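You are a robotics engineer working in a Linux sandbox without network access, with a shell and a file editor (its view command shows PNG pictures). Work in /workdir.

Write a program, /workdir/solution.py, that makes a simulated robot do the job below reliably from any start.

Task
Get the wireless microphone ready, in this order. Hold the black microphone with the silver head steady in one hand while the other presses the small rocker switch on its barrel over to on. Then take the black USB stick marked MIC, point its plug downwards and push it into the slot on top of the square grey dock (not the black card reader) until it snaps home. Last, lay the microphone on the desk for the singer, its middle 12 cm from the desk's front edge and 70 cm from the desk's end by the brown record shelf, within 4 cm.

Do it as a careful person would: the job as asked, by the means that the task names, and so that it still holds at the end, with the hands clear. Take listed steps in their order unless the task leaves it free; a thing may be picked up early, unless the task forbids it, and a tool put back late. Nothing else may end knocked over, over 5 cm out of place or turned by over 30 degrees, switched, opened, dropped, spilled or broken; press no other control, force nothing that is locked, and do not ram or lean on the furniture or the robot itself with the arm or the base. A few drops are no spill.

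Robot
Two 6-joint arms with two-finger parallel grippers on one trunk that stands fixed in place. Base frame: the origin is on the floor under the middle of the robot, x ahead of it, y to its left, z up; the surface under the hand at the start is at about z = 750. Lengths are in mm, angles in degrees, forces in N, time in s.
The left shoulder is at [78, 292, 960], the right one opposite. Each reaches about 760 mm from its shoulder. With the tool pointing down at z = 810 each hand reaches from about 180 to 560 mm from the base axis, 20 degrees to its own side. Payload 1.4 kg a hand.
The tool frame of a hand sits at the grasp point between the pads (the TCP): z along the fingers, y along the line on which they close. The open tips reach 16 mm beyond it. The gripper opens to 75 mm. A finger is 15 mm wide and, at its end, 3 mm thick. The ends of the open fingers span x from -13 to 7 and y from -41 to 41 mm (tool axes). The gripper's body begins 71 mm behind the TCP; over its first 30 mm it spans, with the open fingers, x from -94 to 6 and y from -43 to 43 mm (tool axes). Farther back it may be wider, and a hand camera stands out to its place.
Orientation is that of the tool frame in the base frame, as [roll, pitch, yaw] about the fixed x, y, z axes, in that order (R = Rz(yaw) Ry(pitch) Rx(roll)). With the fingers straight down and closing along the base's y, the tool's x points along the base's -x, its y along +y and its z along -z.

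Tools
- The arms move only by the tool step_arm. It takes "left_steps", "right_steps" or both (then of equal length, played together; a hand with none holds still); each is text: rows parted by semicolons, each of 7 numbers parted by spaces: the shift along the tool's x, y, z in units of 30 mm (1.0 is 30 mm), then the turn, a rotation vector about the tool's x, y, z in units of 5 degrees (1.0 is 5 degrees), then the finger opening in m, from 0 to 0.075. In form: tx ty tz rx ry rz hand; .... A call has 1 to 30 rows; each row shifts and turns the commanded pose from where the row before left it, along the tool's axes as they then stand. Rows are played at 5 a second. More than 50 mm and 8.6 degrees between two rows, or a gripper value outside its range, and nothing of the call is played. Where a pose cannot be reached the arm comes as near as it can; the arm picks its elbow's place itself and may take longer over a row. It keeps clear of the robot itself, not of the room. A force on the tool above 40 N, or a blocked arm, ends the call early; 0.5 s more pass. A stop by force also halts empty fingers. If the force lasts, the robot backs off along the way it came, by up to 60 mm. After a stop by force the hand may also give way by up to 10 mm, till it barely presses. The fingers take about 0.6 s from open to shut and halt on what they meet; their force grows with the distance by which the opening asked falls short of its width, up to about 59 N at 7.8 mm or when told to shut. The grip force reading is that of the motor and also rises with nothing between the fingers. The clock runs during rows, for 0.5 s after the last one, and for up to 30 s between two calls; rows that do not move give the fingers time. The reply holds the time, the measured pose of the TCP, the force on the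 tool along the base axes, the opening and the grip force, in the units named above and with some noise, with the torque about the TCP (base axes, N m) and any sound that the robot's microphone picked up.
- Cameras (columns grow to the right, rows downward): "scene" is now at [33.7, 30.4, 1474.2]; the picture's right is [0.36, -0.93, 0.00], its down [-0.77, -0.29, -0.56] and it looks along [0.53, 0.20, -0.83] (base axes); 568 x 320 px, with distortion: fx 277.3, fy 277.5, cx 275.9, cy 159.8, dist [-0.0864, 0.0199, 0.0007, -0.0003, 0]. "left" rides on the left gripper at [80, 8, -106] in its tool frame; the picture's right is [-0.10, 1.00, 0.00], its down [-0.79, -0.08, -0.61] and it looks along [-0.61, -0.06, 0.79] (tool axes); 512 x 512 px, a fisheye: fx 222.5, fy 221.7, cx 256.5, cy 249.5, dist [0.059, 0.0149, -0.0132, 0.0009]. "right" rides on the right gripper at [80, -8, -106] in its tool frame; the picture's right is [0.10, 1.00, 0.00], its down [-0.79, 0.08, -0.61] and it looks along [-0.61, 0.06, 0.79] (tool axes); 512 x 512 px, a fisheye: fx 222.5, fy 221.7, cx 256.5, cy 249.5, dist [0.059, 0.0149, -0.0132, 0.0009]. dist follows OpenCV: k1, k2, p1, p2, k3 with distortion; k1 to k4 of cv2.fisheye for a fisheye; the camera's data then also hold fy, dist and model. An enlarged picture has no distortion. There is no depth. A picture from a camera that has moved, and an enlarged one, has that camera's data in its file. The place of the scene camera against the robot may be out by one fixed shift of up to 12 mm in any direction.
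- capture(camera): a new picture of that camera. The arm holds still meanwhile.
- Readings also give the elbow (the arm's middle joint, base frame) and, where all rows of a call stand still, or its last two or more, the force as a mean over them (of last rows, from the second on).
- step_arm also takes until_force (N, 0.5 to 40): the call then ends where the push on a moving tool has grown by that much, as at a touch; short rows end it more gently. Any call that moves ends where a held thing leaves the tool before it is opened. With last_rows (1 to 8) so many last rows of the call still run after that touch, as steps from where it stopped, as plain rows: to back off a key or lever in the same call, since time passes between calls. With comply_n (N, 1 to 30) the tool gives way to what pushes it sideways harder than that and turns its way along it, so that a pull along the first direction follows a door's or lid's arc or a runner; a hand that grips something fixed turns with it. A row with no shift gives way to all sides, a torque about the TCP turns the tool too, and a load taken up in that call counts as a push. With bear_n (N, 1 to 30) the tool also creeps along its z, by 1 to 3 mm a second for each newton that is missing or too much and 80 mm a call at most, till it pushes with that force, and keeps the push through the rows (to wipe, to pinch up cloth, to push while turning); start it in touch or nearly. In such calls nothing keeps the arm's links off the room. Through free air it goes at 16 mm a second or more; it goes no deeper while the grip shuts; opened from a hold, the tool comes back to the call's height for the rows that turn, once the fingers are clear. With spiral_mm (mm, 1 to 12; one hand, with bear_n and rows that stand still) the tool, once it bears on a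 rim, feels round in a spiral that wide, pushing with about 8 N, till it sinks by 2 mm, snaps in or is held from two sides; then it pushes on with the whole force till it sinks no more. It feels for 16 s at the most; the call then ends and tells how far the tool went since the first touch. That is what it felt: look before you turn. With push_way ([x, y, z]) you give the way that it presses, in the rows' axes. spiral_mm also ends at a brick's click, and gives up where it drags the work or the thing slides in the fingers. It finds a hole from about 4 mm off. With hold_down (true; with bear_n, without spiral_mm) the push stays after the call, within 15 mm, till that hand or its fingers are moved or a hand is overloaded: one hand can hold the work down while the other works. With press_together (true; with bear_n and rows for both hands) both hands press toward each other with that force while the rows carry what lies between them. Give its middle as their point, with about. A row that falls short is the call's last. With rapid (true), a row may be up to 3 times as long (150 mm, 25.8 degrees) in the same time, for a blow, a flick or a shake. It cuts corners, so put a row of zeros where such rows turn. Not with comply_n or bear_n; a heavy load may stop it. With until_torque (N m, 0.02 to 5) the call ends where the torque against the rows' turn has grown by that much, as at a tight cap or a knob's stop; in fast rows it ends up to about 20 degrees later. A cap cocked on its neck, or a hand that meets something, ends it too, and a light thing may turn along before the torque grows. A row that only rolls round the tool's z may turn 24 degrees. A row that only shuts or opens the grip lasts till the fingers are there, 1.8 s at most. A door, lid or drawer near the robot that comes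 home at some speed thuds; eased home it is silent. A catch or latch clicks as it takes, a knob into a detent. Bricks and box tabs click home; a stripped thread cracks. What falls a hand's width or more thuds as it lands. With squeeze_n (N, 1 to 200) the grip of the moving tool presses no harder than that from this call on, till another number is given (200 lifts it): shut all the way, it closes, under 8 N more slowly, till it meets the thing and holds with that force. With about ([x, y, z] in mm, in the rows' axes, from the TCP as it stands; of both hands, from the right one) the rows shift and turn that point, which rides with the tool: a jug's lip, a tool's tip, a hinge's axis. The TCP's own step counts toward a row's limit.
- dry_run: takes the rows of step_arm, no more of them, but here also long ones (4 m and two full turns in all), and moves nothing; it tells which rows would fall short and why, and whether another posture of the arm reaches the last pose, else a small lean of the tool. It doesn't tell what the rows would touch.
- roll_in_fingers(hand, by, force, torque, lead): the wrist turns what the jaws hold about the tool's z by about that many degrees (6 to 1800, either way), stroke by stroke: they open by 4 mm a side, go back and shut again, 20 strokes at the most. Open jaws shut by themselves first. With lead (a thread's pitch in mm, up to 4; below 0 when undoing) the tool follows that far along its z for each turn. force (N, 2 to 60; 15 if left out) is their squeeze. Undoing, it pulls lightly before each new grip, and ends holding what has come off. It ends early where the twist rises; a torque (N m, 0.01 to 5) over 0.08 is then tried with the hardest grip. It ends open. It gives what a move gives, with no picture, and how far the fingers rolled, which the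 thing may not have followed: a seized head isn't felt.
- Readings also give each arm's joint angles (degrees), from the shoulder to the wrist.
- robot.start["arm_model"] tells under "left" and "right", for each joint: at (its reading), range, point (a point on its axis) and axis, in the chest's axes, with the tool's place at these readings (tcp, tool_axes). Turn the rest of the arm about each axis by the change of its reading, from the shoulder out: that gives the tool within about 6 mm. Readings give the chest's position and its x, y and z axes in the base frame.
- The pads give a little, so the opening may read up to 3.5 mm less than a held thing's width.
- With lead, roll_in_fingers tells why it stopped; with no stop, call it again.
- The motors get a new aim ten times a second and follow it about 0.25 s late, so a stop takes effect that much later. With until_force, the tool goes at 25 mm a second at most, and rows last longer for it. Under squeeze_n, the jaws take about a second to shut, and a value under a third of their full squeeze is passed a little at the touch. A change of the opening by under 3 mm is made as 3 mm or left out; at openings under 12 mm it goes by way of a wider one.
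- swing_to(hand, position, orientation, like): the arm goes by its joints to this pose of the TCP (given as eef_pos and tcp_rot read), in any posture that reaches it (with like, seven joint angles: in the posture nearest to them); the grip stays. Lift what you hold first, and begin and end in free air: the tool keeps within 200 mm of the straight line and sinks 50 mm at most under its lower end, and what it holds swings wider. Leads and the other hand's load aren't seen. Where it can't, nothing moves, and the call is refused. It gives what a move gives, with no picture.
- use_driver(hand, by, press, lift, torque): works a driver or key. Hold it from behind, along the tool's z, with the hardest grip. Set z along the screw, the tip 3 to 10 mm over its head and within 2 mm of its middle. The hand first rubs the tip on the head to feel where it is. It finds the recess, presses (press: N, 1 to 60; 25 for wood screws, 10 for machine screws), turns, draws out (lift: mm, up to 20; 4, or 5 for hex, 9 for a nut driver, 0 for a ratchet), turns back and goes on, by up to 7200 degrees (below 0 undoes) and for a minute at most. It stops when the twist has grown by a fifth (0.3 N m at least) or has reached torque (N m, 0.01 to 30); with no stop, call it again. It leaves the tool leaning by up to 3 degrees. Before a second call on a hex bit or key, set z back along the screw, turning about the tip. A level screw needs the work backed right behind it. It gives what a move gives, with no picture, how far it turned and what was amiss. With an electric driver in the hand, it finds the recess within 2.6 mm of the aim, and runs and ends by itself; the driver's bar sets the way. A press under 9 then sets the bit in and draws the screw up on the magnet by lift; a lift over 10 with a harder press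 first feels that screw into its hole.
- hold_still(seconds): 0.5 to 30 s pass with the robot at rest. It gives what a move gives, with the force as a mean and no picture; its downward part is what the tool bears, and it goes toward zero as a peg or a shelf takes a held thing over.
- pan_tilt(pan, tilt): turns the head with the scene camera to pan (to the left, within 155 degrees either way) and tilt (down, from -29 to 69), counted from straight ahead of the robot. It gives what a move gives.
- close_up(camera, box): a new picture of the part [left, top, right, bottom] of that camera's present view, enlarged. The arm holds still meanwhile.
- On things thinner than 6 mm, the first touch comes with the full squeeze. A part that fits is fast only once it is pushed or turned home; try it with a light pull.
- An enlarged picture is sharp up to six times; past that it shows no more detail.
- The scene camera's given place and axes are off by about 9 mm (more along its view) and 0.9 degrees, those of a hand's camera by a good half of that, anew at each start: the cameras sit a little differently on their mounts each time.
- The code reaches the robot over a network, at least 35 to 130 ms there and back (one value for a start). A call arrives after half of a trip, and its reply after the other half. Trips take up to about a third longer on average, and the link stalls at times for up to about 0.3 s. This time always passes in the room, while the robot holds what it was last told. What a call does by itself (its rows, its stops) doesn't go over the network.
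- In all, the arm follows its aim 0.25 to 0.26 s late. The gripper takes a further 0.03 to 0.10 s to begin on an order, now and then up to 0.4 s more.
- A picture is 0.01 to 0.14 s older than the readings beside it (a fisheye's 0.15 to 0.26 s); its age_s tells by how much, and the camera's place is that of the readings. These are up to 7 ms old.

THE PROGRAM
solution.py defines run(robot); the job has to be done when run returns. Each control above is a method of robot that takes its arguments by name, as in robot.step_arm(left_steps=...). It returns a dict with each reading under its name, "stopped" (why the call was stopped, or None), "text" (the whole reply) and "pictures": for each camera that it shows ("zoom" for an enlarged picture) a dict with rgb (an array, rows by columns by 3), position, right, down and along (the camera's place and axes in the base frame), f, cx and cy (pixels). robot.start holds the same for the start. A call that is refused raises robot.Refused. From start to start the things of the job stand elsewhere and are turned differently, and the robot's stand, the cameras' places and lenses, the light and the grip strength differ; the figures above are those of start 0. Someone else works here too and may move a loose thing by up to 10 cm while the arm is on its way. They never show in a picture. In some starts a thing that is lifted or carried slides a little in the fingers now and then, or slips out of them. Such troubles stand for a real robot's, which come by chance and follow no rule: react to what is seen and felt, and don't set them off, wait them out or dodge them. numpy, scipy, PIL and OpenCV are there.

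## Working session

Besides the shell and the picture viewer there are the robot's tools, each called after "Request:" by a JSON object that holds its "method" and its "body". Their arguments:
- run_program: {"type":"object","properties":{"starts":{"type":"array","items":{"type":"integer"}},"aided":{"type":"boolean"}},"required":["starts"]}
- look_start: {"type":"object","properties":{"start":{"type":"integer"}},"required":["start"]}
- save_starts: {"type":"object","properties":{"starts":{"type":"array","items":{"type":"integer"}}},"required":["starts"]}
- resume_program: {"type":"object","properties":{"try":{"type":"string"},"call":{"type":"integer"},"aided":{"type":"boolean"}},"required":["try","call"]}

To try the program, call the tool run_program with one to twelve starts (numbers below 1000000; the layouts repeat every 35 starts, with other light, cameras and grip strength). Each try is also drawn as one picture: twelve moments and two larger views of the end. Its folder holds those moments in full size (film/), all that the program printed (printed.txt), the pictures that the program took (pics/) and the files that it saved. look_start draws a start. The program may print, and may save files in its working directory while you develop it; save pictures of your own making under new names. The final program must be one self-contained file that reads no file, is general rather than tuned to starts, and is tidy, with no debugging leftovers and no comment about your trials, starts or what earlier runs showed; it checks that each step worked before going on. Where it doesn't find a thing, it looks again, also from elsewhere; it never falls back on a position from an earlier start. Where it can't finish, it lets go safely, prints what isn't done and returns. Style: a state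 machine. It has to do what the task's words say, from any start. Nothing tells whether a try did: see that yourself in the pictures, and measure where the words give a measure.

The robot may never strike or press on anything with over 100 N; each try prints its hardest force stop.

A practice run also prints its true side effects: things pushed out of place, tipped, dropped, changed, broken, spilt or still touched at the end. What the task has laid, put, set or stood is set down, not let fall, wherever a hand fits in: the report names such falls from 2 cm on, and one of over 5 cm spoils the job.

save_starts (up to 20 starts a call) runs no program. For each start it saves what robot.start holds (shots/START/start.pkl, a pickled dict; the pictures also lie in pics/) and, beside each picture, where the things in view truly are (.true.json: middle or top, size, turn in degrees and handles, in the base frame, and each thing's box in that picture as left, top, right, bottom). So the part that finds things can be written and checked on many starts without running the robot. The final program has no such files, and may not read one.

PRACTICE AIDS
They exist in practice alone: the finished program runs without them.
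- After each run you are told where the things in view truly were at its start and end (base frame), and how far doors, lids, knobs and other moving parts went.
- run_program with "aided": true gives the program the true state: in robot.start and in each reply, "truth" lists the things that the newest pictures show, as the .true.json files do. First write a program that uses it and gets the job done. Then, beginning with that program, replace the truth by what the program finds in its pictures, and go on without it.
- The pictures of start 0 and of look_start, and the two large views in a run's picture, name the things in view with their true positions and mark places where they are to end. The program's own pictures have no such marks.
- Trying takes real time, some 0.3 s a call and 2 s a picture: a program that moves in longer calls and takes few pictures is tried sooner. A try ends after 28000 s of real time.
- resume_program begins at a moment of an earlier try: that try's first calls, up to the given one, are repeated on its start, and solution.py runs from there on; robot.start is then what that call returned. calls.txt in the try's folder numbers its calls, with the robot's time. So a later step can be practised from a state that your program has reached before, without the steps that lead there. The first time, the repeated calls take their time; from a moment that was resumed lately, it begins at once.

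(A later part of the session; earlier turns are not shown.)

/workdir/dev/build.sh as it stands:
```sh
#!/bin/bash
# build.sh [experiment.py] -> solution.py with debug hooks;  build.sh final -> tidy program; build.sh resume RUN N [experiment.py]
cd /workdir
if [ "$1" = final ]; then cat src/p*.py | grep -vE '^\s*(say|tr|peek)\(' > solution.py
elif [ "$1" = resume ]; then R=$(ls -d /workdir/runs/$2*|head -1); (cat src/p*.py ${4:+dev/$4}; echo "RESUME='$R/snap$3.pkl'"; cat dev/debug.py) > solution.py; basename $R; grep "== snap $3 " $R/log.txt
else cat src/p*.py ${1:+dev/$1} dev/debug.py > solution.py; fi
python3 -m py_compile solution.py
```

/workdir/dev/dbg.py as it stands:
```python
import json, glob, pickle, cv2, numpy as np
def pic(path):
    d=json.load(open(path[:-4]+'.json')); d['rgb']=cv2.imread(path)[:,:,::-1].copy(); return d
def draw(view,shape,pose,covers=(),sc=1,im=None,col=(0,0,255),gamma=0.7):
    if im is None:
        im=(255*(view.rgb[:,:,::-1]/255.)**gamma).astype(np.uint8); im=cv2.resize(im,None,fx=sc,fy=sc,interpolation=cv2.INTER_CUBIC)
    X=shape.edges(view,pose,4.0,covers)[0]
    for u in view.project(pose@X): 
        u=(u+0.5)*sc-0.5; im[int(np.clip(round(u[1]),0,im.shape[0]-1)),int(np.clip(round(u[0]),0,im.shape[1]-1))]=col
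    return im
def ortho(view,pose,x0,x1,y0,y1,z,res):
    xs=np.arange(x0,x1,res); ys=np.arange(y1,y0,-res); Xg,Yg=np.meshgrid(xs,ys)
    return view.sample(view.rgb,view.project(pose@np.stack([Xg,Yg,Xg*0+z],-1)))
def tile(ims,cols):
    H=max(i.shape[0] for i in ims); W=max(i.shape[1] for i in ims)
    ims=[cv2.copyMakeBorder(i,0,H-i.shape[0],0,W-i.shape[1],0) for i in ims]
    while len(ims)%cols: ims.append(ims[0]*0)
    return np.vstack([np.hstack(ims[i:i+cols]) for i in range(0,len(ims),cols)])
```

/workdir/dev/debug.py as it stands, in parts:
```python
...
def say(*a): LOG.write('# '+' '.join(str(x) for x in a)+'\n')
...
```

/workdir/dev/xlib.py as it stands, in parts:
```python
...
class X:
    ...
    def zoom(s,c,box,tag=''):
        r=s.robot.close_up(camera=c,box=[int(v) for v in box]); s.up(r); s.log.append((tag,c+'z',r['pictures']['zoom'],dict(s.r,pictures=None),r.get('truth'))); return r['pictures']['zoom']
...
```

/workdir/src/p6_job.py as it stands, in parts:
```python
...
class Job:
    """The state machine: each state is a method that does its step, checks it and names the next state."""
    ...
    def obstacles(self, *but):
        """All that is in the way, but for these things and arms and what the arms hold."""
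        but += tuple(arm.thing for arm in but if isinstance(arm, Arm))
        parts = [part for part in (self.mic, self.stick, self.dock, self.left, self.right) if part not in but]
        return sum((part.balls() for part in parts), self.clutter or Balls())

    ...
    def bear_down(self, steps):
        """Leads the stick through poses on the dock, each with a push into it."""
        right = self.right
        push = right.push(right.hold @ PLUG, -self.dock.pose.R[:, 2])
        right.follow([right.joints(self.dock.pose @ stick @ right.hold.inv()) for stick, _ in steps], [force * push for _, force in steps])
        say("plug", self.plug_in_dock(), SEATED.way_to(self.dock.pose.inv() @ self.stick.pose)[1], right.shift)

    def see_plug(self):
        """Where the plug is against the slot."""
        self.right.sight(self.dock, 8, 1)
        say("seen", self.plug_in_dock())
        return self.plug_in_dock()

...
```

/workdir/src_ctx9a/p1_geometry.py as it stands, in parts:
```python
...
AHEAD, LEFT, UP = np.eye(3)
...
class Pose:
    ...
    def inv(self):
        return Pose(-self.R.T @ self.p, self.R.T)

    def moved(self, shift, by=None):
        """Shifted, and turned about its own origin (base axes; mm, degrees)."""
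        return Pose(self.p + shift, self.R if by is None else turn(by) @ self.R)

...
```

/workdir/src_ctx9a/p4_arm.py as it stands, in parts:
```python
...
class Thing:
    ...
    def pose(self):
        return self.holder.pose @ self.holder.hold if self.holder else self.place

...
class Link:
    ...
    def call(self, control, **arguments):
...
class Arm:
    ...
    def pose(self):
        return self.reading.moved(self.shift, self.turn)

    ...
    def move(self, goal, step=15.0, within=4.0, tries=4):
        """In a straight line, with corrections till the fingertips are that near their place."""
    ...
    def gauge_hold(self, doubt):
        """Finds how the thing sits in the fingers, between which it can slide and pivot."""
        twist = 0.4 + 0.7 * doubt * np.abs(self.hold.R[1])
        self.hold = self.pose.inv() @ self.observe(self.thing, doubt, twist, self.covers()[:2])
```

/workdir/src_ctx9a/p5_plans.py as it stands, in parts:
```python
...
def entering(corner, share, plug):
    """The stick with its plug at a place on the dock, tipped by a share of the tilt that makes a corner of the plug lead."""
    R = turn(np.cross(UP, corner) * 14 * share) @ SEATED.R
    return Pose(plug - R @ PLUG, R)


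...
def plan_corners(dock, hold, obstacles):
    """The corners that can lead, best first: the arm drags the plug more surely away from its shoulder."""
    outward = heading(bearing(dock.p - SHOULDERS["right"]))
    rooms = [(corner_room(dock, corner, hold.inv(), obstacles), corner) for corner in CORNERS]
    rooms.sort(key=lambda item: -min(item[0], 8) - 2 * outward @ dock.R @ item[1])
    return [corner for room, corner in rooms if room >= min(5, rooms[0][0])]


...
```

```bash
cd /workdir && sed -n '/aim_stick/,/leave_stick/p' runs/055_start2/log.txt | cut -c1-170 | grep -v '^# seen' | head -90
```

```text
== snap 9 aim_stick call 92 t 159.2
   fit 19 stick 0.96 [ 0.1 -1.4 -5.3] [-0.1 -0.1  0. ]
   T receiver [681, -345, 858] yaw 60.0 tilt 4
95 167.3 r n30  [671.3, -337.6, 880.0] [-174.6, 51.4, 154.0] F[-5.3, -1.0, 0.0] o18.1/51.3 
96 168.5 r n3  [672.1, -337.3, 883.9] [-175.0, 51.5, 153.8] F[4.8, 0.5, -1.1] o18.1/50.9 
   fit 20 dock 0.67 [-4.   9.1 -1.3] [ 2.7  0.3 -1.1]
   T receiver [677, -340, 832] yaw 59.0 tilt 2
99 172.7 r n6  [667.6, -332.9, 854.4] [-178.5, 50.2, 149.9] F[0.4, 0.2, 2.5] o18.1/50.6 
   fit 21 other 0.86 [-1.4  0.7 -0.8] [ 0.  -0.7  0.1]
   fit 22 stick 0.96 [ 0.3 -0.8  0.7] [-0.   0.4 -0.1]
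== snap 10 enter_slot call 103 t 175.7
# corners [-1. -1.  0.]
   T receiver [676, -341, 812] yaw 57.0 tilt 18
104 178.0 r n6  [667.8, -341.8, 836.0] [163.5, 35.8, 136.9] F[-7.7, 0.6, 0.5] o18.1/50.7 
105 179.2 r n3  [667.6, -342.3, 838.5] [162.9, 35.3, 136.8] F[-2.1, 1.0, -1.1] o18.1/51.1 
   fit 23 stick 0.96 [ 0.3 -0.2  0.5] [-0.3 -0.5 -0.2]
   fit 24 other 0.78 [ 0.4 -0.7  0.2] [-0.3  0.2 -0.2]
   T dock [688, -342, 766] yaw 84.0 tilt 3
110 184.4 r n6  [670.9, -343.6, 831.4] [162.9, 35.5, 136.5] F[-11.3, 1.6, 1.5] o18.1/51.0 
# plug [4.9 0.  1.7] [ 13.6 -14.5  -0. ] [ 16.4 -13.8  -3. ]
   fit 25 other 0.23 [-3.   1.8 -1.1] [-0.1  0.1  0.2]
   fit 26 other 0.22 [-1.9 -6.2  5.6] [-0.4  0.8  0.5]
!! enter_slot: the right hand does not see the dock where it should be
== snap 11 recover call 112 t 185.5
   T dock [734, -343, 766] yaw 90.0 tilt 2
   T receiver [675, -342, 830] yaw 56.0 tilt 19
113 188.8 r n5  [667.6, -342.1, 855.0] [163.5, 34.9, 137.0] F[-1.6, -0.3, -2.1] o18.1/50.7 
   T receiver [308, -183, 822] yaw 110.0 tilt 24
114 195.4 r n30  [305.0, -181.6, 846.5] [-179.5, 26.1, -159.5] F[2.9, 1.8, 0.3] o18.1/51.0 
== snap 12 survey call 114 t 195.4
115 196.5 r n1 {'pan': 3, 'tilt': 54} [305.0, -181.6, 846.4] [-179.5, 26.1, -159.5] F[2.5, 1.8, -0.6] o18.1/51.2 
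# find dock [ 784. -367.  750.] 0.82 (array([ 754.5, -358.9,  778.9]), 91, -2)
== snap 13 aim_stick call 118 t 197.7
   fit 27 stick 0.95 [-0.8 -0.4  0.2] [ 0.3 -0.7 -0. ]
   T receiver [727, -323, 861] yaw 93.0 tilt 1
121 208.0 r n30  [715.2, -324.5, 882.7] [178.2, 50.0, -177.9] F[-15.7, 1.2, -0.6] o18.1/51.2 
   T receiver [748, -357, 855] yaw 92.0 tilt 2
122 209.5 r n5  [735.3, -358.7, 877.1] [178.8, 52.7, -179.3] F[-9.4, 1.2, -0.5] o18.1/50.9 
   fit 28 dock 0.67 [-17.7  15.8   3.3] [-1.   1.1 -3. ]
   T receiver [731, -346, 825] yaw 88.0 tilt 1
125 213.8 r n7  [719.6, -343.0, 847.8] [-179.9, 51.3, 178.6] F[8.2, 0.1, -0.9] o18.1/51.4 
126 215.0 r n3  [719.8, -343.5, 852.4] [-179.5, 51.6, 179.0] F[9.2, -1.0, 0.3] o18.1/50.5 
   fit 29 other 0.86 [2.1 3.3 1.6] [-0.5  1.1 -0.1]
   fit 30 stick 0.93 [0.6 0.  0.2] [-0.   0.1  0. ]
== snap 14 enter_slot call 130 t 218.0
# corners [-1.  1.  0.] [1. 1. 0.]
   T receiver [733, -339, 814] yaw 90.0 tilt 19
131 220.5 r n7  [717.2, -343.8, 833.1] [151.0, 62.1, 154.1] F[5.8, -0.6, -1.6] o18.1/50.1 
   fit 31 stick 0.94 [-0.1 -0.2  0. ] [-0.   0.7  0.2]
   fit 32 other 0.69 [-1.3 -3.8  0.8] [ 0.3 -0.  -0.2]
136 225.6 r n5  [714.7, -347.9, 830.4] [149.9, 62.3, 152.8] F[5.2, -0.5, -1.4] o17.8/51.0 
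   fit 33 other 0.61 [ 0.3  0.  -0.2] [ 0.   0.5 -0. ]
   fit 34 other 0.61 [ 0.3  0.  -0.2] [ 0.   0.5 -0.1]
   T receiver [732, -344, 807] yaw 90.0 tilt 20
139 230.0 r n6  [715.4, -348.8, 824.5] [149.5, 62.0, 152.4] F[-6.0, 1.8, 3.0] o17.8/51.1 
# plug [ 4.8 -2.5  0.7] [-13.9 -14.2   0. ] [ 14.  -17.5  -6.4]
   fit 35 other 0.62 [-0.3  0.1 -1.4] [0.3 0.6 0. ]
   fit 36 other 0.63 [-0.   0.3 -1.6] [0.6 1.  0.9]
142 234.1 r n5  [713.5, -351.4, 824.4] [148.9, 62.2, 152.5] F[5.7, 0.0, -2.2] o17.8/51.0 
# plug [ 2.6 -0.9  2.3] [-14.8 -14.1   0.8] [ 13.8 -17.3  -5.3]
   fit 37 other 0.62 [-0.3 -0.8  0.9] [-0. -0.  0.]
   fit 38 other 0.62 [-0.4 -0.8  0.9] [-0. -0. -0.]
   T receiver [727, -350, 804] yaw 90.0 tilt 20
145 238.3 r n5  [710.3, -354.9, 822.7] [149.1, 61.9, 152.3] F[6.9, 0.3, -1.8] o17.8/50.8 
# plug [-0.2  2.2 -0.4] [-14.5 -14.1   0.3] [ 14.2 -16.5  -6.2]
   fit 39 other 0.60 [-1.7 -0.1 -0.1] [-0.1 -0.2 -0.1]
   fit 40 other 0.60 [-2.1 -0.4  0.1] [-0.3 -0.5 -0.8]
== snap 15 straighten call 147 t 239.4
   T dock [728, -348, 766] yaw 87.0 tilt 3
148 242.5 r n5  [709.6, -352.5, 822.5] [161.6, 58.8, 163.3] F[-4.8, 0.2, 1.7] o17.8/50.7 
# plug [-1.1  4.7 -3.5] [-9.2 -9.5  0.4] [ 16.1 -16.5  -6. ]
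149 244.1 r n5  [713.3, -348.5, 821.1] [172.0, 54.6, 172.0] F[-8.9, 0.4, 1.5] o17.8/51.0 
# plug [-0.9  4.9 -7.5] [-4.  -4.7  0.3] [ 16.1 -16.5  -6. ]
150 245.7 r n5  [718.1, -344.8, 818.6] [-179.6, 50.3, 178.5] F[-10.6, -0.3, 1.2] o17.8/51.0 
# plug [ -1.3   3.6 -11.8] [0.5 0.2 0. ] [ 16.1 -16.5  -6. ]
151 247.0 r n4  [717.6, -346.4, 818.4] [-179.8, 51.0, 178.1] F[5.7, -0.9, 1.8] o17.8/51.2 
# plug [ -2.9   3.6 -11.7] [-0.2  0.1 -0.2] [ 16.1 -16.5  -6. ]
   fit 41 other 0.80 [-3.9 -3.  -1.9] [-0.7 -0.1 -0.8]
# upright [ 0.3 -0.4 -9.8]
== snap 16 push_home call 153 t 248.1
154 251.8 r n11  [717.8, -345.6, 819.1] [-178.9, 51.1, 178.2] F[2.5, 0.4, 0.1] o17.8/50.9 
# plug [ 0.3 -0.7 -9.3] [-0.2 -0.1 -0.1] [ 20.  -14.2  -4. ]
155 254.6 r n11  [717.4, -345.3, 819.3] [-178.5, 50.9, 178.9] F[2.0, -0.4, 1.2] o17.8/50.8 
# plug [ 0.6 -0.1 -9.1] [-0.   0.2  0.3] [ 20.  -14.2  -4. ]
   T receiver [731, -346, 797] yaw 88.0 tilt 1
156 257.3 r n11  [718.3, -345.4, 818.6] [-178.9, 51.3, 178.3] F[-4.7, 0.5, 1.4] o17.8/51.1 ['heard: snap']
# plug [ 0.6 -1.3 -9.7] [-0.4 -0.1  0. ] [ 20.  -14.2  -4. ]
157 258.5 r n3  [718.7, -344.9, 818.5] [-178.8, 50.9, 178.2] F[-9.6, 0.4, 1.1] o17.8/50.6 
# plug [  0.9  -1.4 -10. ] [ 0.   0.  -0.2] [ 20.  -14.2  -4. ]
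== snap 17 leave_stick call 157 t 258.5
```

View /workdir/runs/055_start2/film.png

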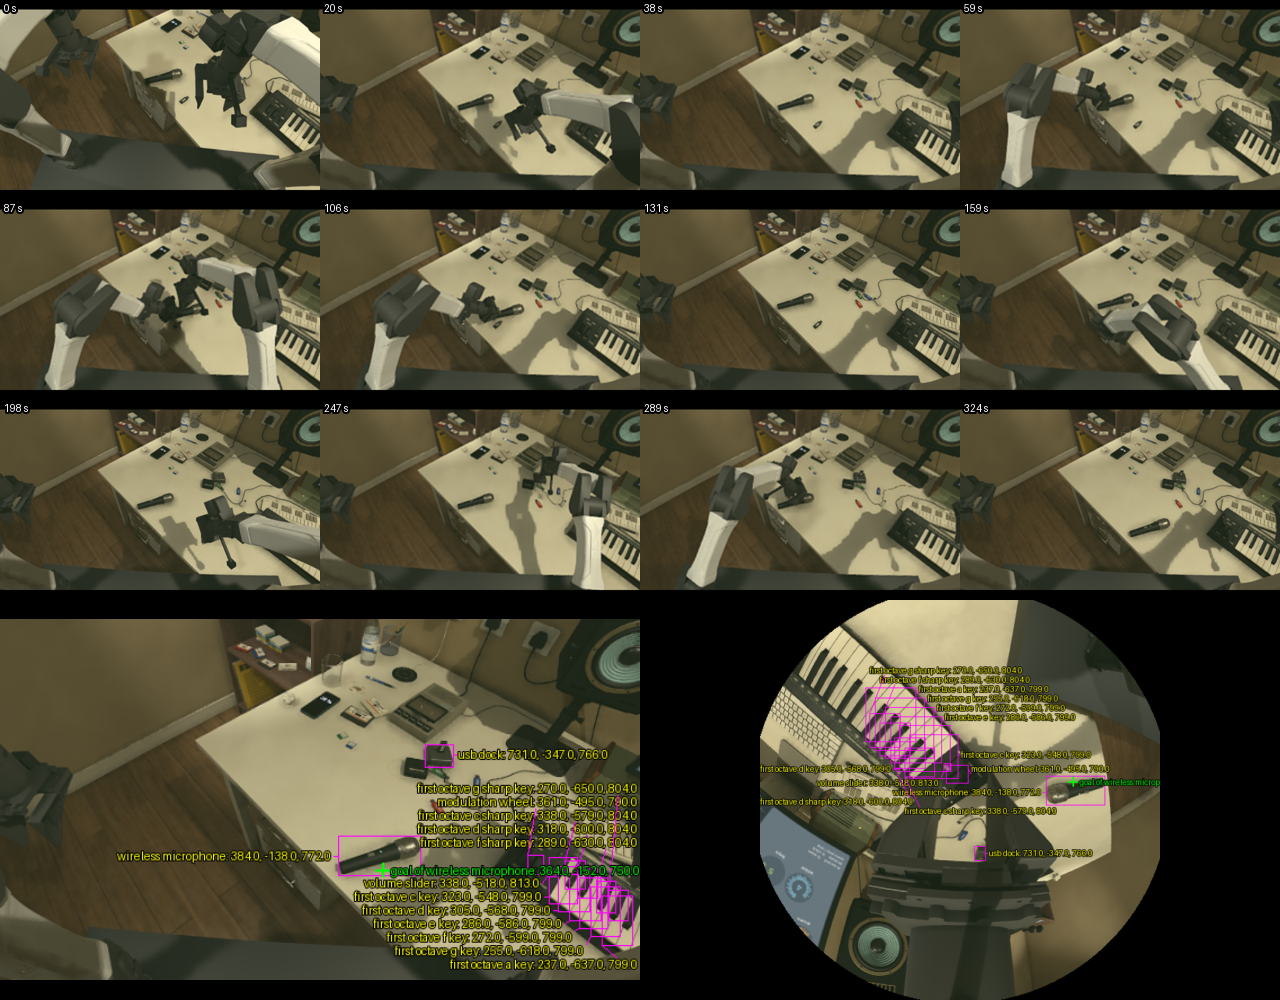

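```bash
cd /workdir/runs/055_start2 && ls pics | grep png | tr '\n' ' '; cd ../../dev; python3 - <<'EOF'
import cv2,glob
from dbg import tile
R='/workdir/runs/055_start2/'
sc=sorted(glob.glob(R+'pics/*scene.png'))
ims=[cv2.resize(cv2.imread(f)[70:200,330:520],None,fx=3.2,fy=3.2,interpolation=cv2.INTER_CUBIC) for f in (sc[2],sc[3])]
ims+=[cv2.resize(cv2.imread(R+f'fit{k}.png'),(608,416)) for k in (20,25)]
cv2.imwrite('v.png',tile(ims,2))
EOF
```

```text
000_left.png 000_right.png 000_scene.png 006_scene.png 007_zoom.png 008_zoom.png 009_zoom.png 014_zoom.png 020_zoom.png 026_zoom.png 030_zoom.png 048_zoom.png 050_zoom.png 051_zoom.png 055_zoom.png 056_zoom.png 059_zoom.png 060_zoom.png 069_right.png 074_zoom.png 075_zoom.png 094_scene.png 095_zoom.png 096_zoom.png 097_zoom.png 101_zoom.png 104_zoom.png 117_zoom.png 122_zoom.png 125_zoom.png 127_zoom.png 132_zoom.png 134_zoom.png 137_zoom.png 143_scene.png 144_zoom.png 146_zoom.png 151_zoom.png 155_zoom.png 157_zoom.png 161_zoom.png 163_zoom.png 166_zoom.png 169_zoom.png 173_zoom.png 176_zoom.png 183_zoom.png 195_scene.png 196_zoom.png 199_zoom.png 202_zoom.png 224_scene.png 225_zoom.png 
```

View /workdir/dev/v.png

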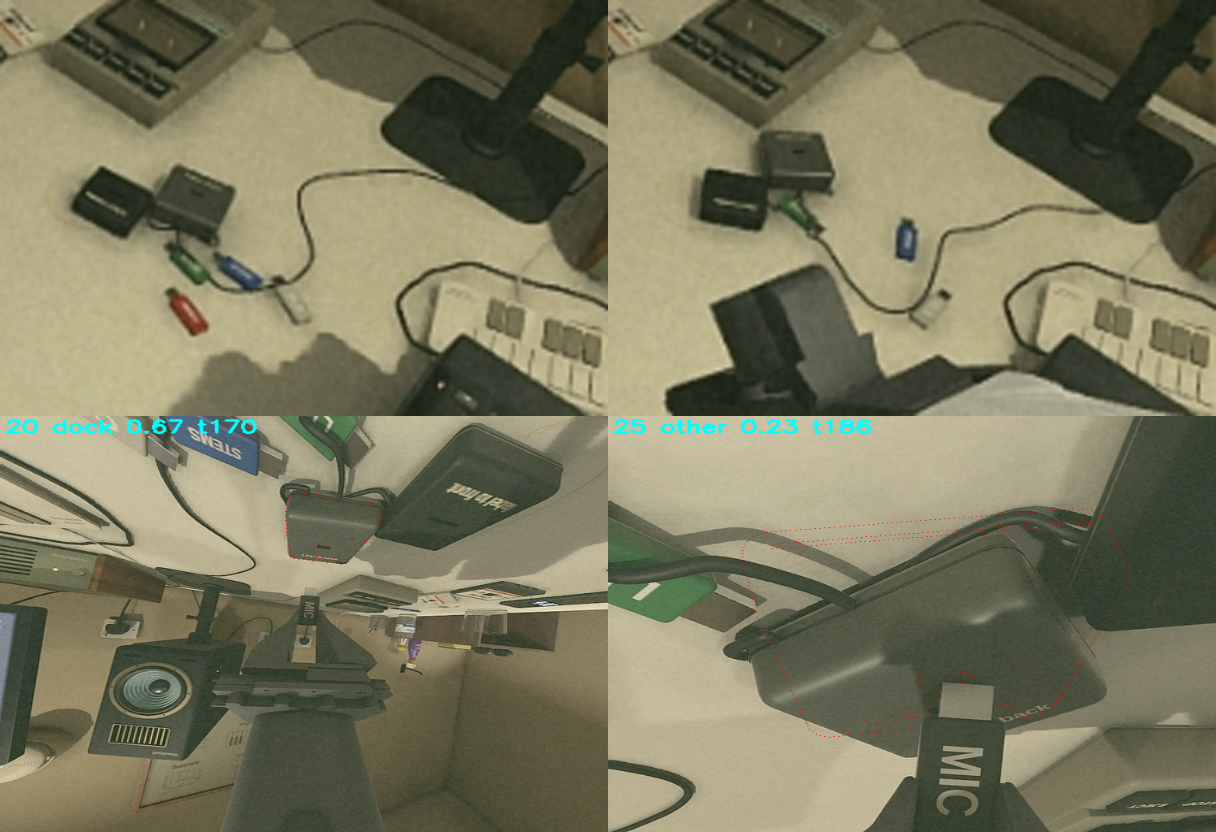

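```bash
cd /workdir && cat > dev/e20.py <<'EOF'
def enter_slot(self):
    for k in range(5):
        self.link.call("hold_still", seconds=1.5); r=self.link.call("capture",camera="right")
        say([ (t['name'][-6:],t['centre'],t['yaw']) for t in r['truth'] if t['name'] in('usb dock','card reader')])
Job.enter_slot=enter_slot
EOF
dev/build.sh resume 055_start2 10 e20.py; sed -n '128,140p' runs/055_start2/calls.txt | cut -c1-100; grep -c . runs/055_start2/calls.txt; grep -n "^1\(0[3-9]\|1[0-2]\)\b" runs/055_start2/calls.txt | cut -c1-100
```

```text
055_start2
== snap 10 enter_slot call 103 t 175.7
128 216.1 s close_up
129 218.0 s hold_still
130 218.1 s close_up
131 220.5 s step_arm
132 221.5 s hold_still
133 221.6 s close_up
134 223.2 s hold_still
135 223.3 s close_up
136 225.6 s step_arm
137 226.7 s hold_still
138 226.7 s close_up
139 230.0 s step_arm
140 231.1 s hold_still
191
103:103 175.8 s close_up
104:104 178.0 s step_arm
105:105 179.2 s step_arm
106:106 180.3 s hold_still
107:107 180.3 s close_up
108:108 181.8 s hold_still
109:109 181.9 s close_up
110:110 184.4 s step_arm
111:111 185.5 s hold_still
112:112 185.6 s close_up
```

Request:
{"method": "resume_program", "body": {"try": "055_start2", "call": 109, "aided": true}}

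```text
start 2: the program ran to its end; ended at 193 s after 10 calls; force stops 0; side effects: receiver is still touched; picture: runs/056_start2/film.png
truly, at the start (base frame, mm): wireless microphone middle [522.0, 31.0, 772.0], turned -135.0 degrees; usb dock middle [673.0, -338.0, 766.0], turned 60.0 degrees; microphone receiver middle [410.0, -85.0, 754.0], turned -135.0 degrees; pitch wheel middle [382.0, -474.0, 790.0], turned to -0.0 degrees (shut -40.0, open 40.0); usb stick middle [545.0, -310.0, 754.0], turned -65.0 degrees
truly, at the end (base frame, mm): wireless microphone middle [528.0, 32.0, 772.0], turned -136.0 degrees; usb dock middle [673.0, -338.0, 766.0], turned 60.0 degrees; microphone receiver middle [676.0, -342.0, 815.0], turned 57.0 degrees; reader cord middle [643.0, -334.0, 754.0]; usb stick middle [604.0, -322.0, 755.0], turned -56.0 degrees; usb stick middle [595.0, -370.0, 755.0], turned -46.0 degrees; card reader middle [672.0, -255.0, 763.0], turned -126.0 degrees; usb stick middle [545.0, -310.0, 754.0], turned -65.0 degrees; usb stick middle [563.0, -418.0, 756.0], turned -72.0 degrees; tape eject key middle [819.0, -318.0, 792.0], slid to -0.0 (shut 0.0, open 2.0); tape stop key middle [839.0, -298.0, 792.0], slid to -0.0 (shut 0.0, open 2.0); tape forward key middle [858.0, -278.0, 792.0], slid to -0.0 (shut 0.0, open 2.0); tape play key middle [878.0, -259.0, 792.0], slid to -0.0 (shut 0.0, open 2.0); cassette lid middle [910.0, -330.0, 803.0], turned to -0.0 degrees (shut 0.0, open 100.0); tape rewind key middle [898.0, -239.0, 792.0], slid to -0.0 (shut 0.0, open 2.0); cassette player middle [933.0, -353.0, 774.0], turned -135.0 degrees
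truly, parts that move: pitch wheel turns from -40 (shut) to 40 (open) degrees: -0 at the start, -0 to -0 on the way, -0 at the end; volume slider slides from 0 (shut) to 44 (open) mm: 22 at the start, 22 to 22 on the way, 22 at the end; first octave d key turns from 0 (shut) to 3 (open) degrees: -0 at the start, -0 to -0 on the way, -0 at the end; first octave e key turns from 0 (shut) to 3 (open) degrees: -0 at the start, -0 to -0 on the way, -0 at the end; first octave c key turns from 0 (shut) to 3 (open) degrees: -0 at the start, -0 to -0 on the way, -0 at the end; first octave f key turns from 0 (shut) to 3 (open) degrees: -0 at the start, -0 to -0 on the way, -0 at the end; first octave g key turns from 0 (shut) to 3 (open) degrees: -0 at the start, -0 to -0 on the way, -0 at the end; first octave d sharp key turns from 0 (shut) to 3 (open) degrees: -0 at the start, -0 to -0 on the way, -0 at the end
done: switch the microphone on
NOT done: plug the MIC stick into the dock
NOT done: lay the microphone at the singer's place
```

```bash
cd /workdir && cat runs/056*/log.txt | cut -c1-200
```

```text
== snap 0 enter_slot call 103 t 181.9
   T receiver [675, -341, 814] yaw 57.0 tilt 19
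# [('b dock', [673.0, -338.0, 766.0], 60.0), ('reader', [672.0, -255.0, 763.0], -126.0)]
# [('b dock', [673.0, -338.0, 766.0], 60.0), ('reader', [672.0, -255.0, 763.0], -126.0)]
# [('b dock', [673.0, -338.0, 766.0], 60.0), ('reader', [672.0, -255.0, 763.0], -126.0)]
# [('b dock', [673.0, -338.0, 766.0], 60.0), ('reader', [672.0, -255.0, 763.0], -126.0)]
# [('b dock', [673.0, -338.0, 766.0], 60.0), ('reader', [672.0, -255.0, 763.0], -126.0)]
```

```bash
cd /workdir && cat > dev/e20.py <<'EOF'
def enter_slot(self):
    right=self.right; dock=self.dock
    def see(tag):
        r=self.link.call("capture",camera="right")
        say(tag,r['t'],[ (t['name'][-6:],t['centre'],t['yaw'],t.get('tilt')) for t in r['truth'] if t['name'] in('usb dock','card reader','usb stick','microphone receiver')])
    corners = plan_corners(dock.pose, right.hold, self.obstacles(right, dock)); corner=corners[0]
    start = corner * (-4, -3, 0)
    right.move(dock.pose @ entering(corner, 1, start + 9 * UP) @ right.hold.inv(), step=5, within=3, tries=2)
    right.gauge_hold(3); self.see_plug()
    for h in (6,4.5,3,2,1,0,-1):
        self.bear_down([(entering(corner, 1, start + h * UP), 0)]); see(h)
        self.link.call("hold_still", seconds=1); see('+1s')
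    right.move(right.pose.moved(15*UP))
    for k in range(3):
        see('up'); self.link.call("hold_still", seconds=1)
Job.enter_slot=enter_slot
EOF
dev/build.sh resume 055_start2 10 e20.py
```

```text
055_start2
== snap 10 enter_slot call 103 t 175.7
```

Request:
{"method": "resume_program", "body": {"try": "055_start2", "call": 103, "aided": true}}

```text
start 2: the program crashed; ended at 183 s after 7 calls; force stops 0; side effects: receiver is still touched; picture: runs/057_start2/film.png
truly, at the start (base frame, mm): wireless microphone middle [522.0, 31.0, 772.0], turned -135.0 degrees; usb dock middle [673.0, -338.0, 766.0], turned 60.0 degrees; microphone receiver middle [410.0, -85.0, 754.0], turned -135.0 degrees; pitch wheel middle [382.0, -474.0, 790.0], turned to -0.0 degrees (shut -40.0, open 40.0); usb stick middle [545.0, -310.0, 754.0], turned -65.0 degrees
truly, at the end (base frame, mm): wireless microphone middle [528.0, 32.0, 772.0], turned -136.0 degrees; usb dock middle [673.0, -338.0, 766.0], turned 60.0 degrees; microphone receiver middle [675.0, -340.0, 809.0], turned 57.0 degrees; reader cord middle [643.0, -334.0, 754.0]; usb stick middle [604.0, -322.0, 755.0], turned -56.0 degrees; card reader middle [672.0, -255.0, 763.0], turned -126.0 degrees; usb stick middle [595.0, -370.0, 755.0], turned -46.0 degrees; usb stick middle [545.0, -310.0, 754.0], turned -65.0 degrees; usb stick middle [563.0, -418.0, 756.0], turned -72.0 degrees; tape eject key middle [819.0, -318.0, 792.0], slid to -0.0 (shut 0.0, open 2.0); tape stop key middle [839.0, -298.0, 792.0], slid to -0.0 (shut 0.0, open 2.0); tape forward key middle [858.0, -278.0, 792.0], slid to -0.0 (shut 0.0, open 2.0); tape play key middle [878.0, -259.0, 792.0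], slid to -0.0 (shut 0.0, open 2.0); cassette lid middle [910.0, -330.0, 803.0], turned to -0.0 degrees (shut 0.0, open 100.0); tape rewind key middle [898.0, -239.0, 792.0], slid to -0.0 (shut 0.0, open 2.0); cassette player middle [933.0, -353.0, 774.0], turned -135.0 degrees
truly, parts that move: pitch wheel turns from -40 (shut) to 40 (open) degrees: -0 at the start, -0 to -0 on the way, -0 at the end; volume slider slides from 0 (shut) to 44 (open) mm: 22 at the start, 22 to 22 on the way, 22 at the end; first octave d key turns from 0 (shut) to 3 (open) degrees: -0 at the start, -0 to -0 on the way, -0 at the end; first octave e key turns from 0 (shut) to 3 (open) degrees: -0 at the start, -0 to -0 on the way, -0 at the end; first octave c key turns from 0 (shut) to 3 (open) degrees: -0 at the start, -0 to -0 on the way, -0 at the end; first octave f key turns from 0 (shut) to 3 (open) degrees: -0 at the start, -0 to -0 on the way, -0 at the end; first octave g key turns from 0 (shut) to 3 (open) degrees: -0 at the start, -0 to -0 on the way, -0 at the end; first octave d sharp key turns from 0 (shut) to 3 (open) degrees: -0 at the start, -0 to -0 on the way, -0 at the end
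Traceback (most recent call last):
  File "solution.py", line 1606, in run
    try: _run(robot)
         ~~~~^^^^^^^
  File "solution.py", line 1503, in run
    state = state()
  File "solution.py", line 1590, in g
    try: return f(self)
                ~^^^^^^
  File "solution.py", line 1521, in enter_slot
    self.bear_down([(entering(corner, 1, start + h * UP), 0)]); see(h)
                                                                ~~~^^^
  File "solution.py", line 1515, in see
    say(tag,r['t'],[ (t['name'][-6:],t['centre'],t['yaw'],t.get('tilt')) for t in r['truth'] if t['name'] in('usb dock','card reader','usb stick','microphone receiver')])
            ~^^^^^
KeyError: 't'
```

```bash
cd /workdir && grep '^#' runs/057*/log.txt | sed 's/\.0//g; s/, /,/g' | cut -c1-230
```

```text
# seen [5.2 4.  7.4]
# plug [4.3 4.3 3.4] [ 14.1 -13.8  -0. ] [ 16.6 -13.7  -2.2]
```

```bash
cd /workdir && sed -i "s/say(tag,r\['t'\],/say(tag,/" dev/e20.py && dev/build.sh resume 055_start2 10 e20.py
```

```text
055_start2
== snap 10 enter_slot call 103 t 175.7
```

Request:
{"method": "resume_program", "body": {"try": "055_start2", "call": 103, "aided": true}}

```text
start 2: the program ran to its end; ended at 209 s after 42 calls; force stops 0; side effects: receiver is still touched; picture: runs/058_start2/film.png
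truly, at the start (base frame, mm): wireless microphone middle [522.0, 31.0, 772.0], turned -135.0 degrees; usb dock middle [673.0, -338.0, 766.0], turned 60.0 degrees; microphone receiver middle [410.0, -85.0, 754.0], turned -135.0 degrees; pitch wheel middle [382.0, -474.0, 790.0], turned to -0.0 degrees (shut -40.0, open 40.0); usb stick middle [545.0, -310.0, 754.0], turned -65.0 degrees
truly, at the end (base frame, mm): wireless microphone middle [528.0, 32.0, 772.0], turned -136.0 degrees; usb dock middle [673.0, -338.0, 766.0], turned 61.0 degrees; microphone receiver middle [677.0, -343.0, 821.0], turned 57.0 degrees; reader cord middle [643.0, -334.0, 754.0]; usb stick middle [608.0, -368.0, 754.0], turned -23.0 degrees; usb stick middle [605.0, -315.0, 754.0], turned -99.0 degrees; card reader middle [672.0, -255.0, 763.0], turned -126.0 degrees; usb stick middle [545.0, -310.0, 754.0], turned -65.0 degrees; usb stick middle [563.0, -417.0, 755.0], turned -71.0 degrees; tape eject key middle [819.0, -318.0, 792.0], slid to -0.0 (shut 0.0, open 2.0); tape stop key middle [839.0, -298.0, 792.0], slid to -0.0 (shut 0.0, open 2.0); tape forward key middle [858.0, -278.0, 792.0], slid to -0.0 (shut 0.0, open 2.0); tape play key middle [878.0, -259.0, 792.0], slid to -0.0 (shut 0.0, open 2.0); cassette lid middle [910.0, -330.0, 803.0], turned to -0.0 degrees (shut 0.0, open 100.0); tape rewind key middle [898.0, -239.0, 792.0], slid to -0.0 (shut 0.0, open 2.0); cassette player middle [933.0, -353.0, 774.0], turned -135.0 degrees
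truly, parts that move: pitch wheel turns from -40 (shut) to 40 (open) degrees: -0 at the start, -0 to -0 on the way, -0 at the end; tape eject key slides from 0 (shut) to 2 (open) mm: -0 at the start, -0 to -0 on the way, -0 at the end; tape stop key slides from 0 (shut) to 2 (open) mm: -0 at the start, -0 to -0 on the way, -0 at the end; tape forward key slides from 0 (shut) to 2 (open) mm: -0 at the start, -0 to -0 on the way, -0 at the end; tape play key slides from 0 (shut) to 2 (open) mm: -0 at the start, -0 to -0 on the way, -0 at the end; cassette lid turns from 0 (shut) to 100 (open) degrees: -0 at the start, -0 to -0 on the way, -0 at the end; tape rewind key slides from 0 (shut) to 2 (open) mm: -0 at the start, -0 to -0 on the way, -0 at the end
done: switch the microphone on
NOT done: plug the MIC stick into the dock
NOT done: lay the microphone at the singer's place
```

```bash
cd /workdir && grep '^#' runs/058*/log.txt | sed "s/\.0//g; s/, /,/g; s/'//g" | cut -c1-200
```

```text
# seen [4.5 3.4 8.6]
# plug [4.  4.4 4. ] [ 14.2 -13.9   0.3] [ 16.5 -13.7  -2. ]
# 6 [(b dock,[673,-338,766],60,3),(ceiver,[675,-341,809],57,19),( stick,[604,-322,755],-56,90),( stick,[595,-370,755],-46,88),(reader,[672,-255,763],-126,0),( stick,[545,-310,754],-65,90),( stick,[563
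# +1s [(b dock,[673,-338,766],60,3),(ceiver,[675,-341,809],57,19),( stick,[604,-322,755],-56,90),( stick,[595,-370,755],-46,88),(reader,[672,-255,763],-126,0),( stick,[545,-310,754],-65,90),( stick,[5
# plug [4.1 3.2 3.2] [ 14.2 -13.9   0.1] [ 16.5 -13.7  -2. ]
# 4.5 [(b dock,[673,-338,766],60,3),(ceiver,[676,-341,809],57,19),( stick,[604,-322,755],-56,90),( stick,[595,-370,755],-46,88),(reader,[672,-255,763],-126,0),( stick,[545,-310,754],-65,90),( stick,[5
# +1s [(b dock,[673,-338,766],60,3),(ceiver,[676,-341,809],57,19),( stick,[604,-322,755],-56,90),( stick,[595,-370,755],-46,88),(reader,[672,-255,763],-126,0),( stick,[545,-310,754],-65,90),( stick,[5
# plug [4.7 2.  3.4] [ 13.8 -14.2   0.1] [ 16.5 -13.7  -2. ]
# 3 [(b dock,[673,-338,766],61,3),(ceiver,[677,-341,808],57,19),( stick,[608,-368,754],-23,90),( stick,[605,-315,754],-99,90),(reader,[672,-255,763],-126,0),( stick,[545,-310,754],-65,90),( stick,[563
# +1s [(b dock,[673,-338,766],61,3),(ceiver,[677,-342,808],57,19),( stick,[608,-368,754],-23,90),( stick,[605,-315,754],-99,90),(reader,[672,-255,763],-126,0),( stick,[545,-310,754],-65,90),( stick,[5
# plug [3.8 3.8 2.9] [ 14.2 -14.    0. ] [ 16.5 -13.7  -2. ]
# 2 [(b dock,[673,-338,766],61,3),(ceiver,[675,-341,807],57,19),( stick,[608,-368,754],-23,90),( stick,[605,-315,754],-99,90),(reader,[672,-255,763],-126,0),( stick,[545,-310,754],-65,90),( stick,[563
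# +1s [(b dock,[673,-338,766],61,3),(ceiver,[675,-342,808],57,19),( stick,[608,-368,754],-23,90),( stick,[605,-315,754],-99,90),(reader,[672,-255,763],-126,0),( stick,[545,-310,754],-65,90),( stick,[5
# plug [5.3 2.1 4. ] [ 13.8 -14.3   0.1] [ 16.5 -13.7  -2. ]
# 1 [(b dock,[673,-338,766],61,3),(ceiver,[677,-342,809],57,19),( stick,[608,-368,754],-23,90),( stick,[605,-315,754],-99,90),(reader,[672,-255,763],-126,0),( stick,[545,-310,754],-65,90),( stick,[563
# +1s [(b dock,[673,-338,766],61,3),(ceiver,[677,-342,809],57,19),( stick,[608,-368,754],-23,90),( stick,[605,-315,754],-99,90),(reader,[672,-255,763],-126,0),( stick,[545,-310,754],-65,90),( stick,[5
# plug [4.5 2.2 1.9] [ 13.9 -14.2  -0.1] [ 16.5 -13.7  -2. ]
# 0 [(b dock,[673,-338,766],61,3),(ceiver,[676,-342,807],57,19),( stick,[608,-368,754],-23,90),( stick,[605,-315,754],-99,90),(reader,[672,-255,763],-126,0),( stick,[545,-310,754],-65,90),( stick,[563
# +1s [(b dock,[673,-338,766],61,3),(ceiver,[676,-342,807],57,19),( stick,[608,-368,754],-23,90),( stick,[605,-315,754],-99,90),(reader,[672,-255,763],-126,0),( stick,[545,-310,754],-65,90),( stick,[5
# plug [4.3 1.7 1.9] [ 13.8 -14.2  -0. ] [ 16.5 -13.7  -2. ]
# -1 [(b dock,[673,-338,766],61,3),(ceiver,[677,-342,807],57,19),( stick,[608,-368,754],-23,90),( stick,[605,-315,754],-99,90),(reader,[672,-255,763],-126,0),( stick,[545,-310,754],-65,90),( stick,[56
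# +1s [(b dock,[673,-338,766],61,3),(ceiver,[677,-342,807],57,19),( stick,[608,-368,754],-23,90),( stick,[605,-315,754],-99,90),(reader,[672,-255,763],-126,0),( stick,[545,-310,754],-65,90),( stick,[5
# up [(b dock,[673,-338,766],61,3),(ceiver,[676,-343,821],57,19),( stick,[608,-368,754],-23,90),( stick,[605,-315,754],-99,90),(reader,[672,-255,763],-126,0),( stick,[545,-310,754],-65,90),( stick,[56
# up [(b dock,[673,-338,766],61,3),(ceiver,[676,-343,821],57,19),( stick,[608,-368,754],-23,90),( stick,[605,-315,754],-99,90),(reader,[672,-255,763],-126,0),( stick,[545,-310,754],-65,90),( stick,[56
# up [(b dock,[673,-338,766],61,3),(ceiver,[676,-343,821],57,19),( stick,[608,-368,754],-23,90),( stick,[605,-315,754],-99,90),(reader,[672,-255,763],-126,0),( stick,[545,-310,754],-65,90),( stick,[56
```

```bash
cd /workdir; sed -n '/snap 10 /,/snap 15 /p' runs/055_start4/log.txt | cut -c1-150 | grep -v ' r n[0-9] '; grep "find dock" runs/055_start11/log.txt | head -5 | cut -c1-150; sed -n '/snap 17 /,/snap 18 /p;/snap 21 /,/snap 22 /p' runs/055_start7/log.txt | cut -c1-330; cd dev;  python3 - <<'EOF'
import cv2,glob
from dbg import tile
R='/workdir/runs/055_start4/'
sc=sorted(glob.glob(R+'pics/*scene.png')); z=sorted(glob.glob(R+'pics/*zoom.png'))
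z11=sorted(glob.glob('/workdir/runs/055_start11/pics/*zoom.png'))
cv2.imwrite('v.png',tile([cv2.imread(f) for f in (sc[-4],z[1],z11[1],z11[2])],2))
EOF
```

```text
== snap 10 take_stick call 117 t 192.5
# insertion 7.313478924293419 0 55 room 16.53963620631737
118 208.8 r n25  [423.8, 32.2, 839.4] [180.0, -34.6, -30.0] F[-3.2, -7.0, 1.0] o39.6/0.1 
   fit 19 stick 0.89 [ -9.7 -12.  -11.4] [-3.1  1.3  1.9]
   fit 20 stick 0.88 [ 3.9 -2.6 -0.7] [ 0.1  0.3 -0.4]
125 218.2 r n10  [423.8, 21.6, 759.0] [175.1, -36.3, -25.7] F[-5.0, -2.7, 5.6] o39.6/1.4 
# touch 6.8
# touched [3.9 9.8 6. ] [ 3.  -1.6 -1.5] [-0.7  0.2 -0.5]
   T receiver [438, 16, 781] yaw -121.0 tilt 90
== snap 11 aim_stick call 131 t 225.8
   fit 21 stick 0.98 [ 2.8 -1.8 -5.4] [ 1.   1.8 -0.2]
   T receiver [637, -68, 863] yaw 108.0 tilt 7
134 233.3 r n27  [628.8, -79.6, 876.4] [174.6, 52.6, -163.4] F[5.5, 1.8, -1.2] o18.0/50.2 
   fit 22 dock 0.57 [-6.7 12.2 -7.4] [-2.5  1.6 -1.2]
   T receiver [632, -50, 829] yaw 107.0 tilt 4
   fit 23 other 0.87 [-1.2 -0.9  1.9] [-3.1  4.5 -0.1]
   fit 24 stick 0.94 [ 0.  -0.5  0.2] [-0.6  0.4 -0. ]
== snap 12 enter_slot call 141 t 240.5
# corners [-1. -1.  0.] [ 1. -1.  0.]
!! enter_slot: the right arm cannot reach that far
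== snap 13 recover call 141 t 240.5
   T receiver [632, -49, 854] yaw 107.0 tilt 4
   T receiver [359, -65, 815] yaw 124.0 tilt 33
143 247.5 r n22  [359.9, -68.3, 838.9] [-177.2, 13.7, -142.3] F[3.9, 2.4, -1.0] o18.0/50.3 
== snap 14 survey call 143 t 247.5
# find dock [ 499. -469.  750.] 0.25 (array([ 480.3, -466.5,  780.4]), 89, 0)
# find dock [ 238. -520.  750.] 0.21 (array([ 222.1, -542.3,  782. ]), -103, 6)
# find dock [691. -19. 750.] 0.28 (array([658.1, -13.3, 784.7]), -148, 12)
# find dock [ 436. -469.  750.] 0.21 (array([ 458.5, -466.8,  779.2]), -90, 1)
# find dock [ 259. -484.  750.] 0.19 (array([ 255.7, -482.6,  778. ]), 41, -1)
!! survey: the dock is not in sight
== snap 15 recover call 151 t 249.8
# find dock [ 172. -274.  750.] 0.27 (array([ 162.4, -304.5,  778.9]), 0, -2)
# find dock [595. -25. 750.] 0.0 (array([612. ,   3.6, 781.8]), -100, -6)
# find dock [ 166. -316.  750.] 0.27 (array([ 162.8, -305.9,  778.4]), 0, -1)
# find dock [ 172. -469.  750.] 0.27 (array([ 184.9, -475.4,  780.2]), -42, 3)
# find dock [ 361. -373.  750.] 0.4 (array([ 348.8, -368.8,  787.4]), 45, 11)
== snap 17 hand_over call 183 t 296.5
   T receiver [302, -76, 790] yaw -89.0 tilt 70
184 301.2 l n15  [317.0, -74.6, 793.5] [-127.3, -17.2, 159.8] F[-3.1, 0.6, 1.0] o17.7/56.7 
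185 302.4 l n3  [316.8, -74.5, 793.6] [-127.3, -17.2, 159.7] F[0.3, -0.2, 0.1] o17.7/57.2 
   fit 42 stick 0.98 [-1.  -1.3 -0.8] [-0.2 -0.3 -0.4]
188 309.5 r n27  [277.4, -98.5, 871.0] [-143.3, -23.9, -72.3] F[-0.1, -0.1, -0.9] o54.4/0.1 ["right hand out of reach, approached as far as the arm can: row 23 (row 23: the arm would meet the robot's body; short by 4.0 mm and 1.0 degrees)", 'stops so far: 1', "stopped in row 24 (right hand): the arm was blocked (arm near the rob
!! hand_over: a move fell short: stopped in row 24 (right hand): the arm was blocked (arm near the robot's body); the commanded pose is now the measured one
== snap 18 recover call 188 t 309.5
== snap 21 hand_over call 218 t 368.2
   T receiver [299, -77, 788] yaw -90.0 tilt 74
219 372.3 l n14  [315.2, -74.2, 792.8] [-127.5, -17.1, 159.7] F[-3.9, 1.5, 1.9] o17.7/57.2 ['stops so far: 1']
220 373.5 l n3  [315.2, -74.7, 792.9] [-127.4, -16.9, 159.6] F[-0.1, -0.6, -1.0] o17.7/57.2 ['stops so far: 1']
   fit 45 stick 0.98 [-2.3 -2.3 -2.1] [-0.2 -5.4  5.5]
223 380.6 r n27  [278.9, -93.9, 888.7] [-135.4, -19.7, -72.0] F[0.6, -1.8, 2.0] o54.1/0.0 ["right hand out of reach, approached as far as the arm can: row 23 (row 23: the arm would meet the robot's body; short by 26.0 mm and 6.0 degrees)", 'stops so far: 1']
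!! hand_over: a move fell short: out of reach
== snap 22 recover call 223 t 380.6
```

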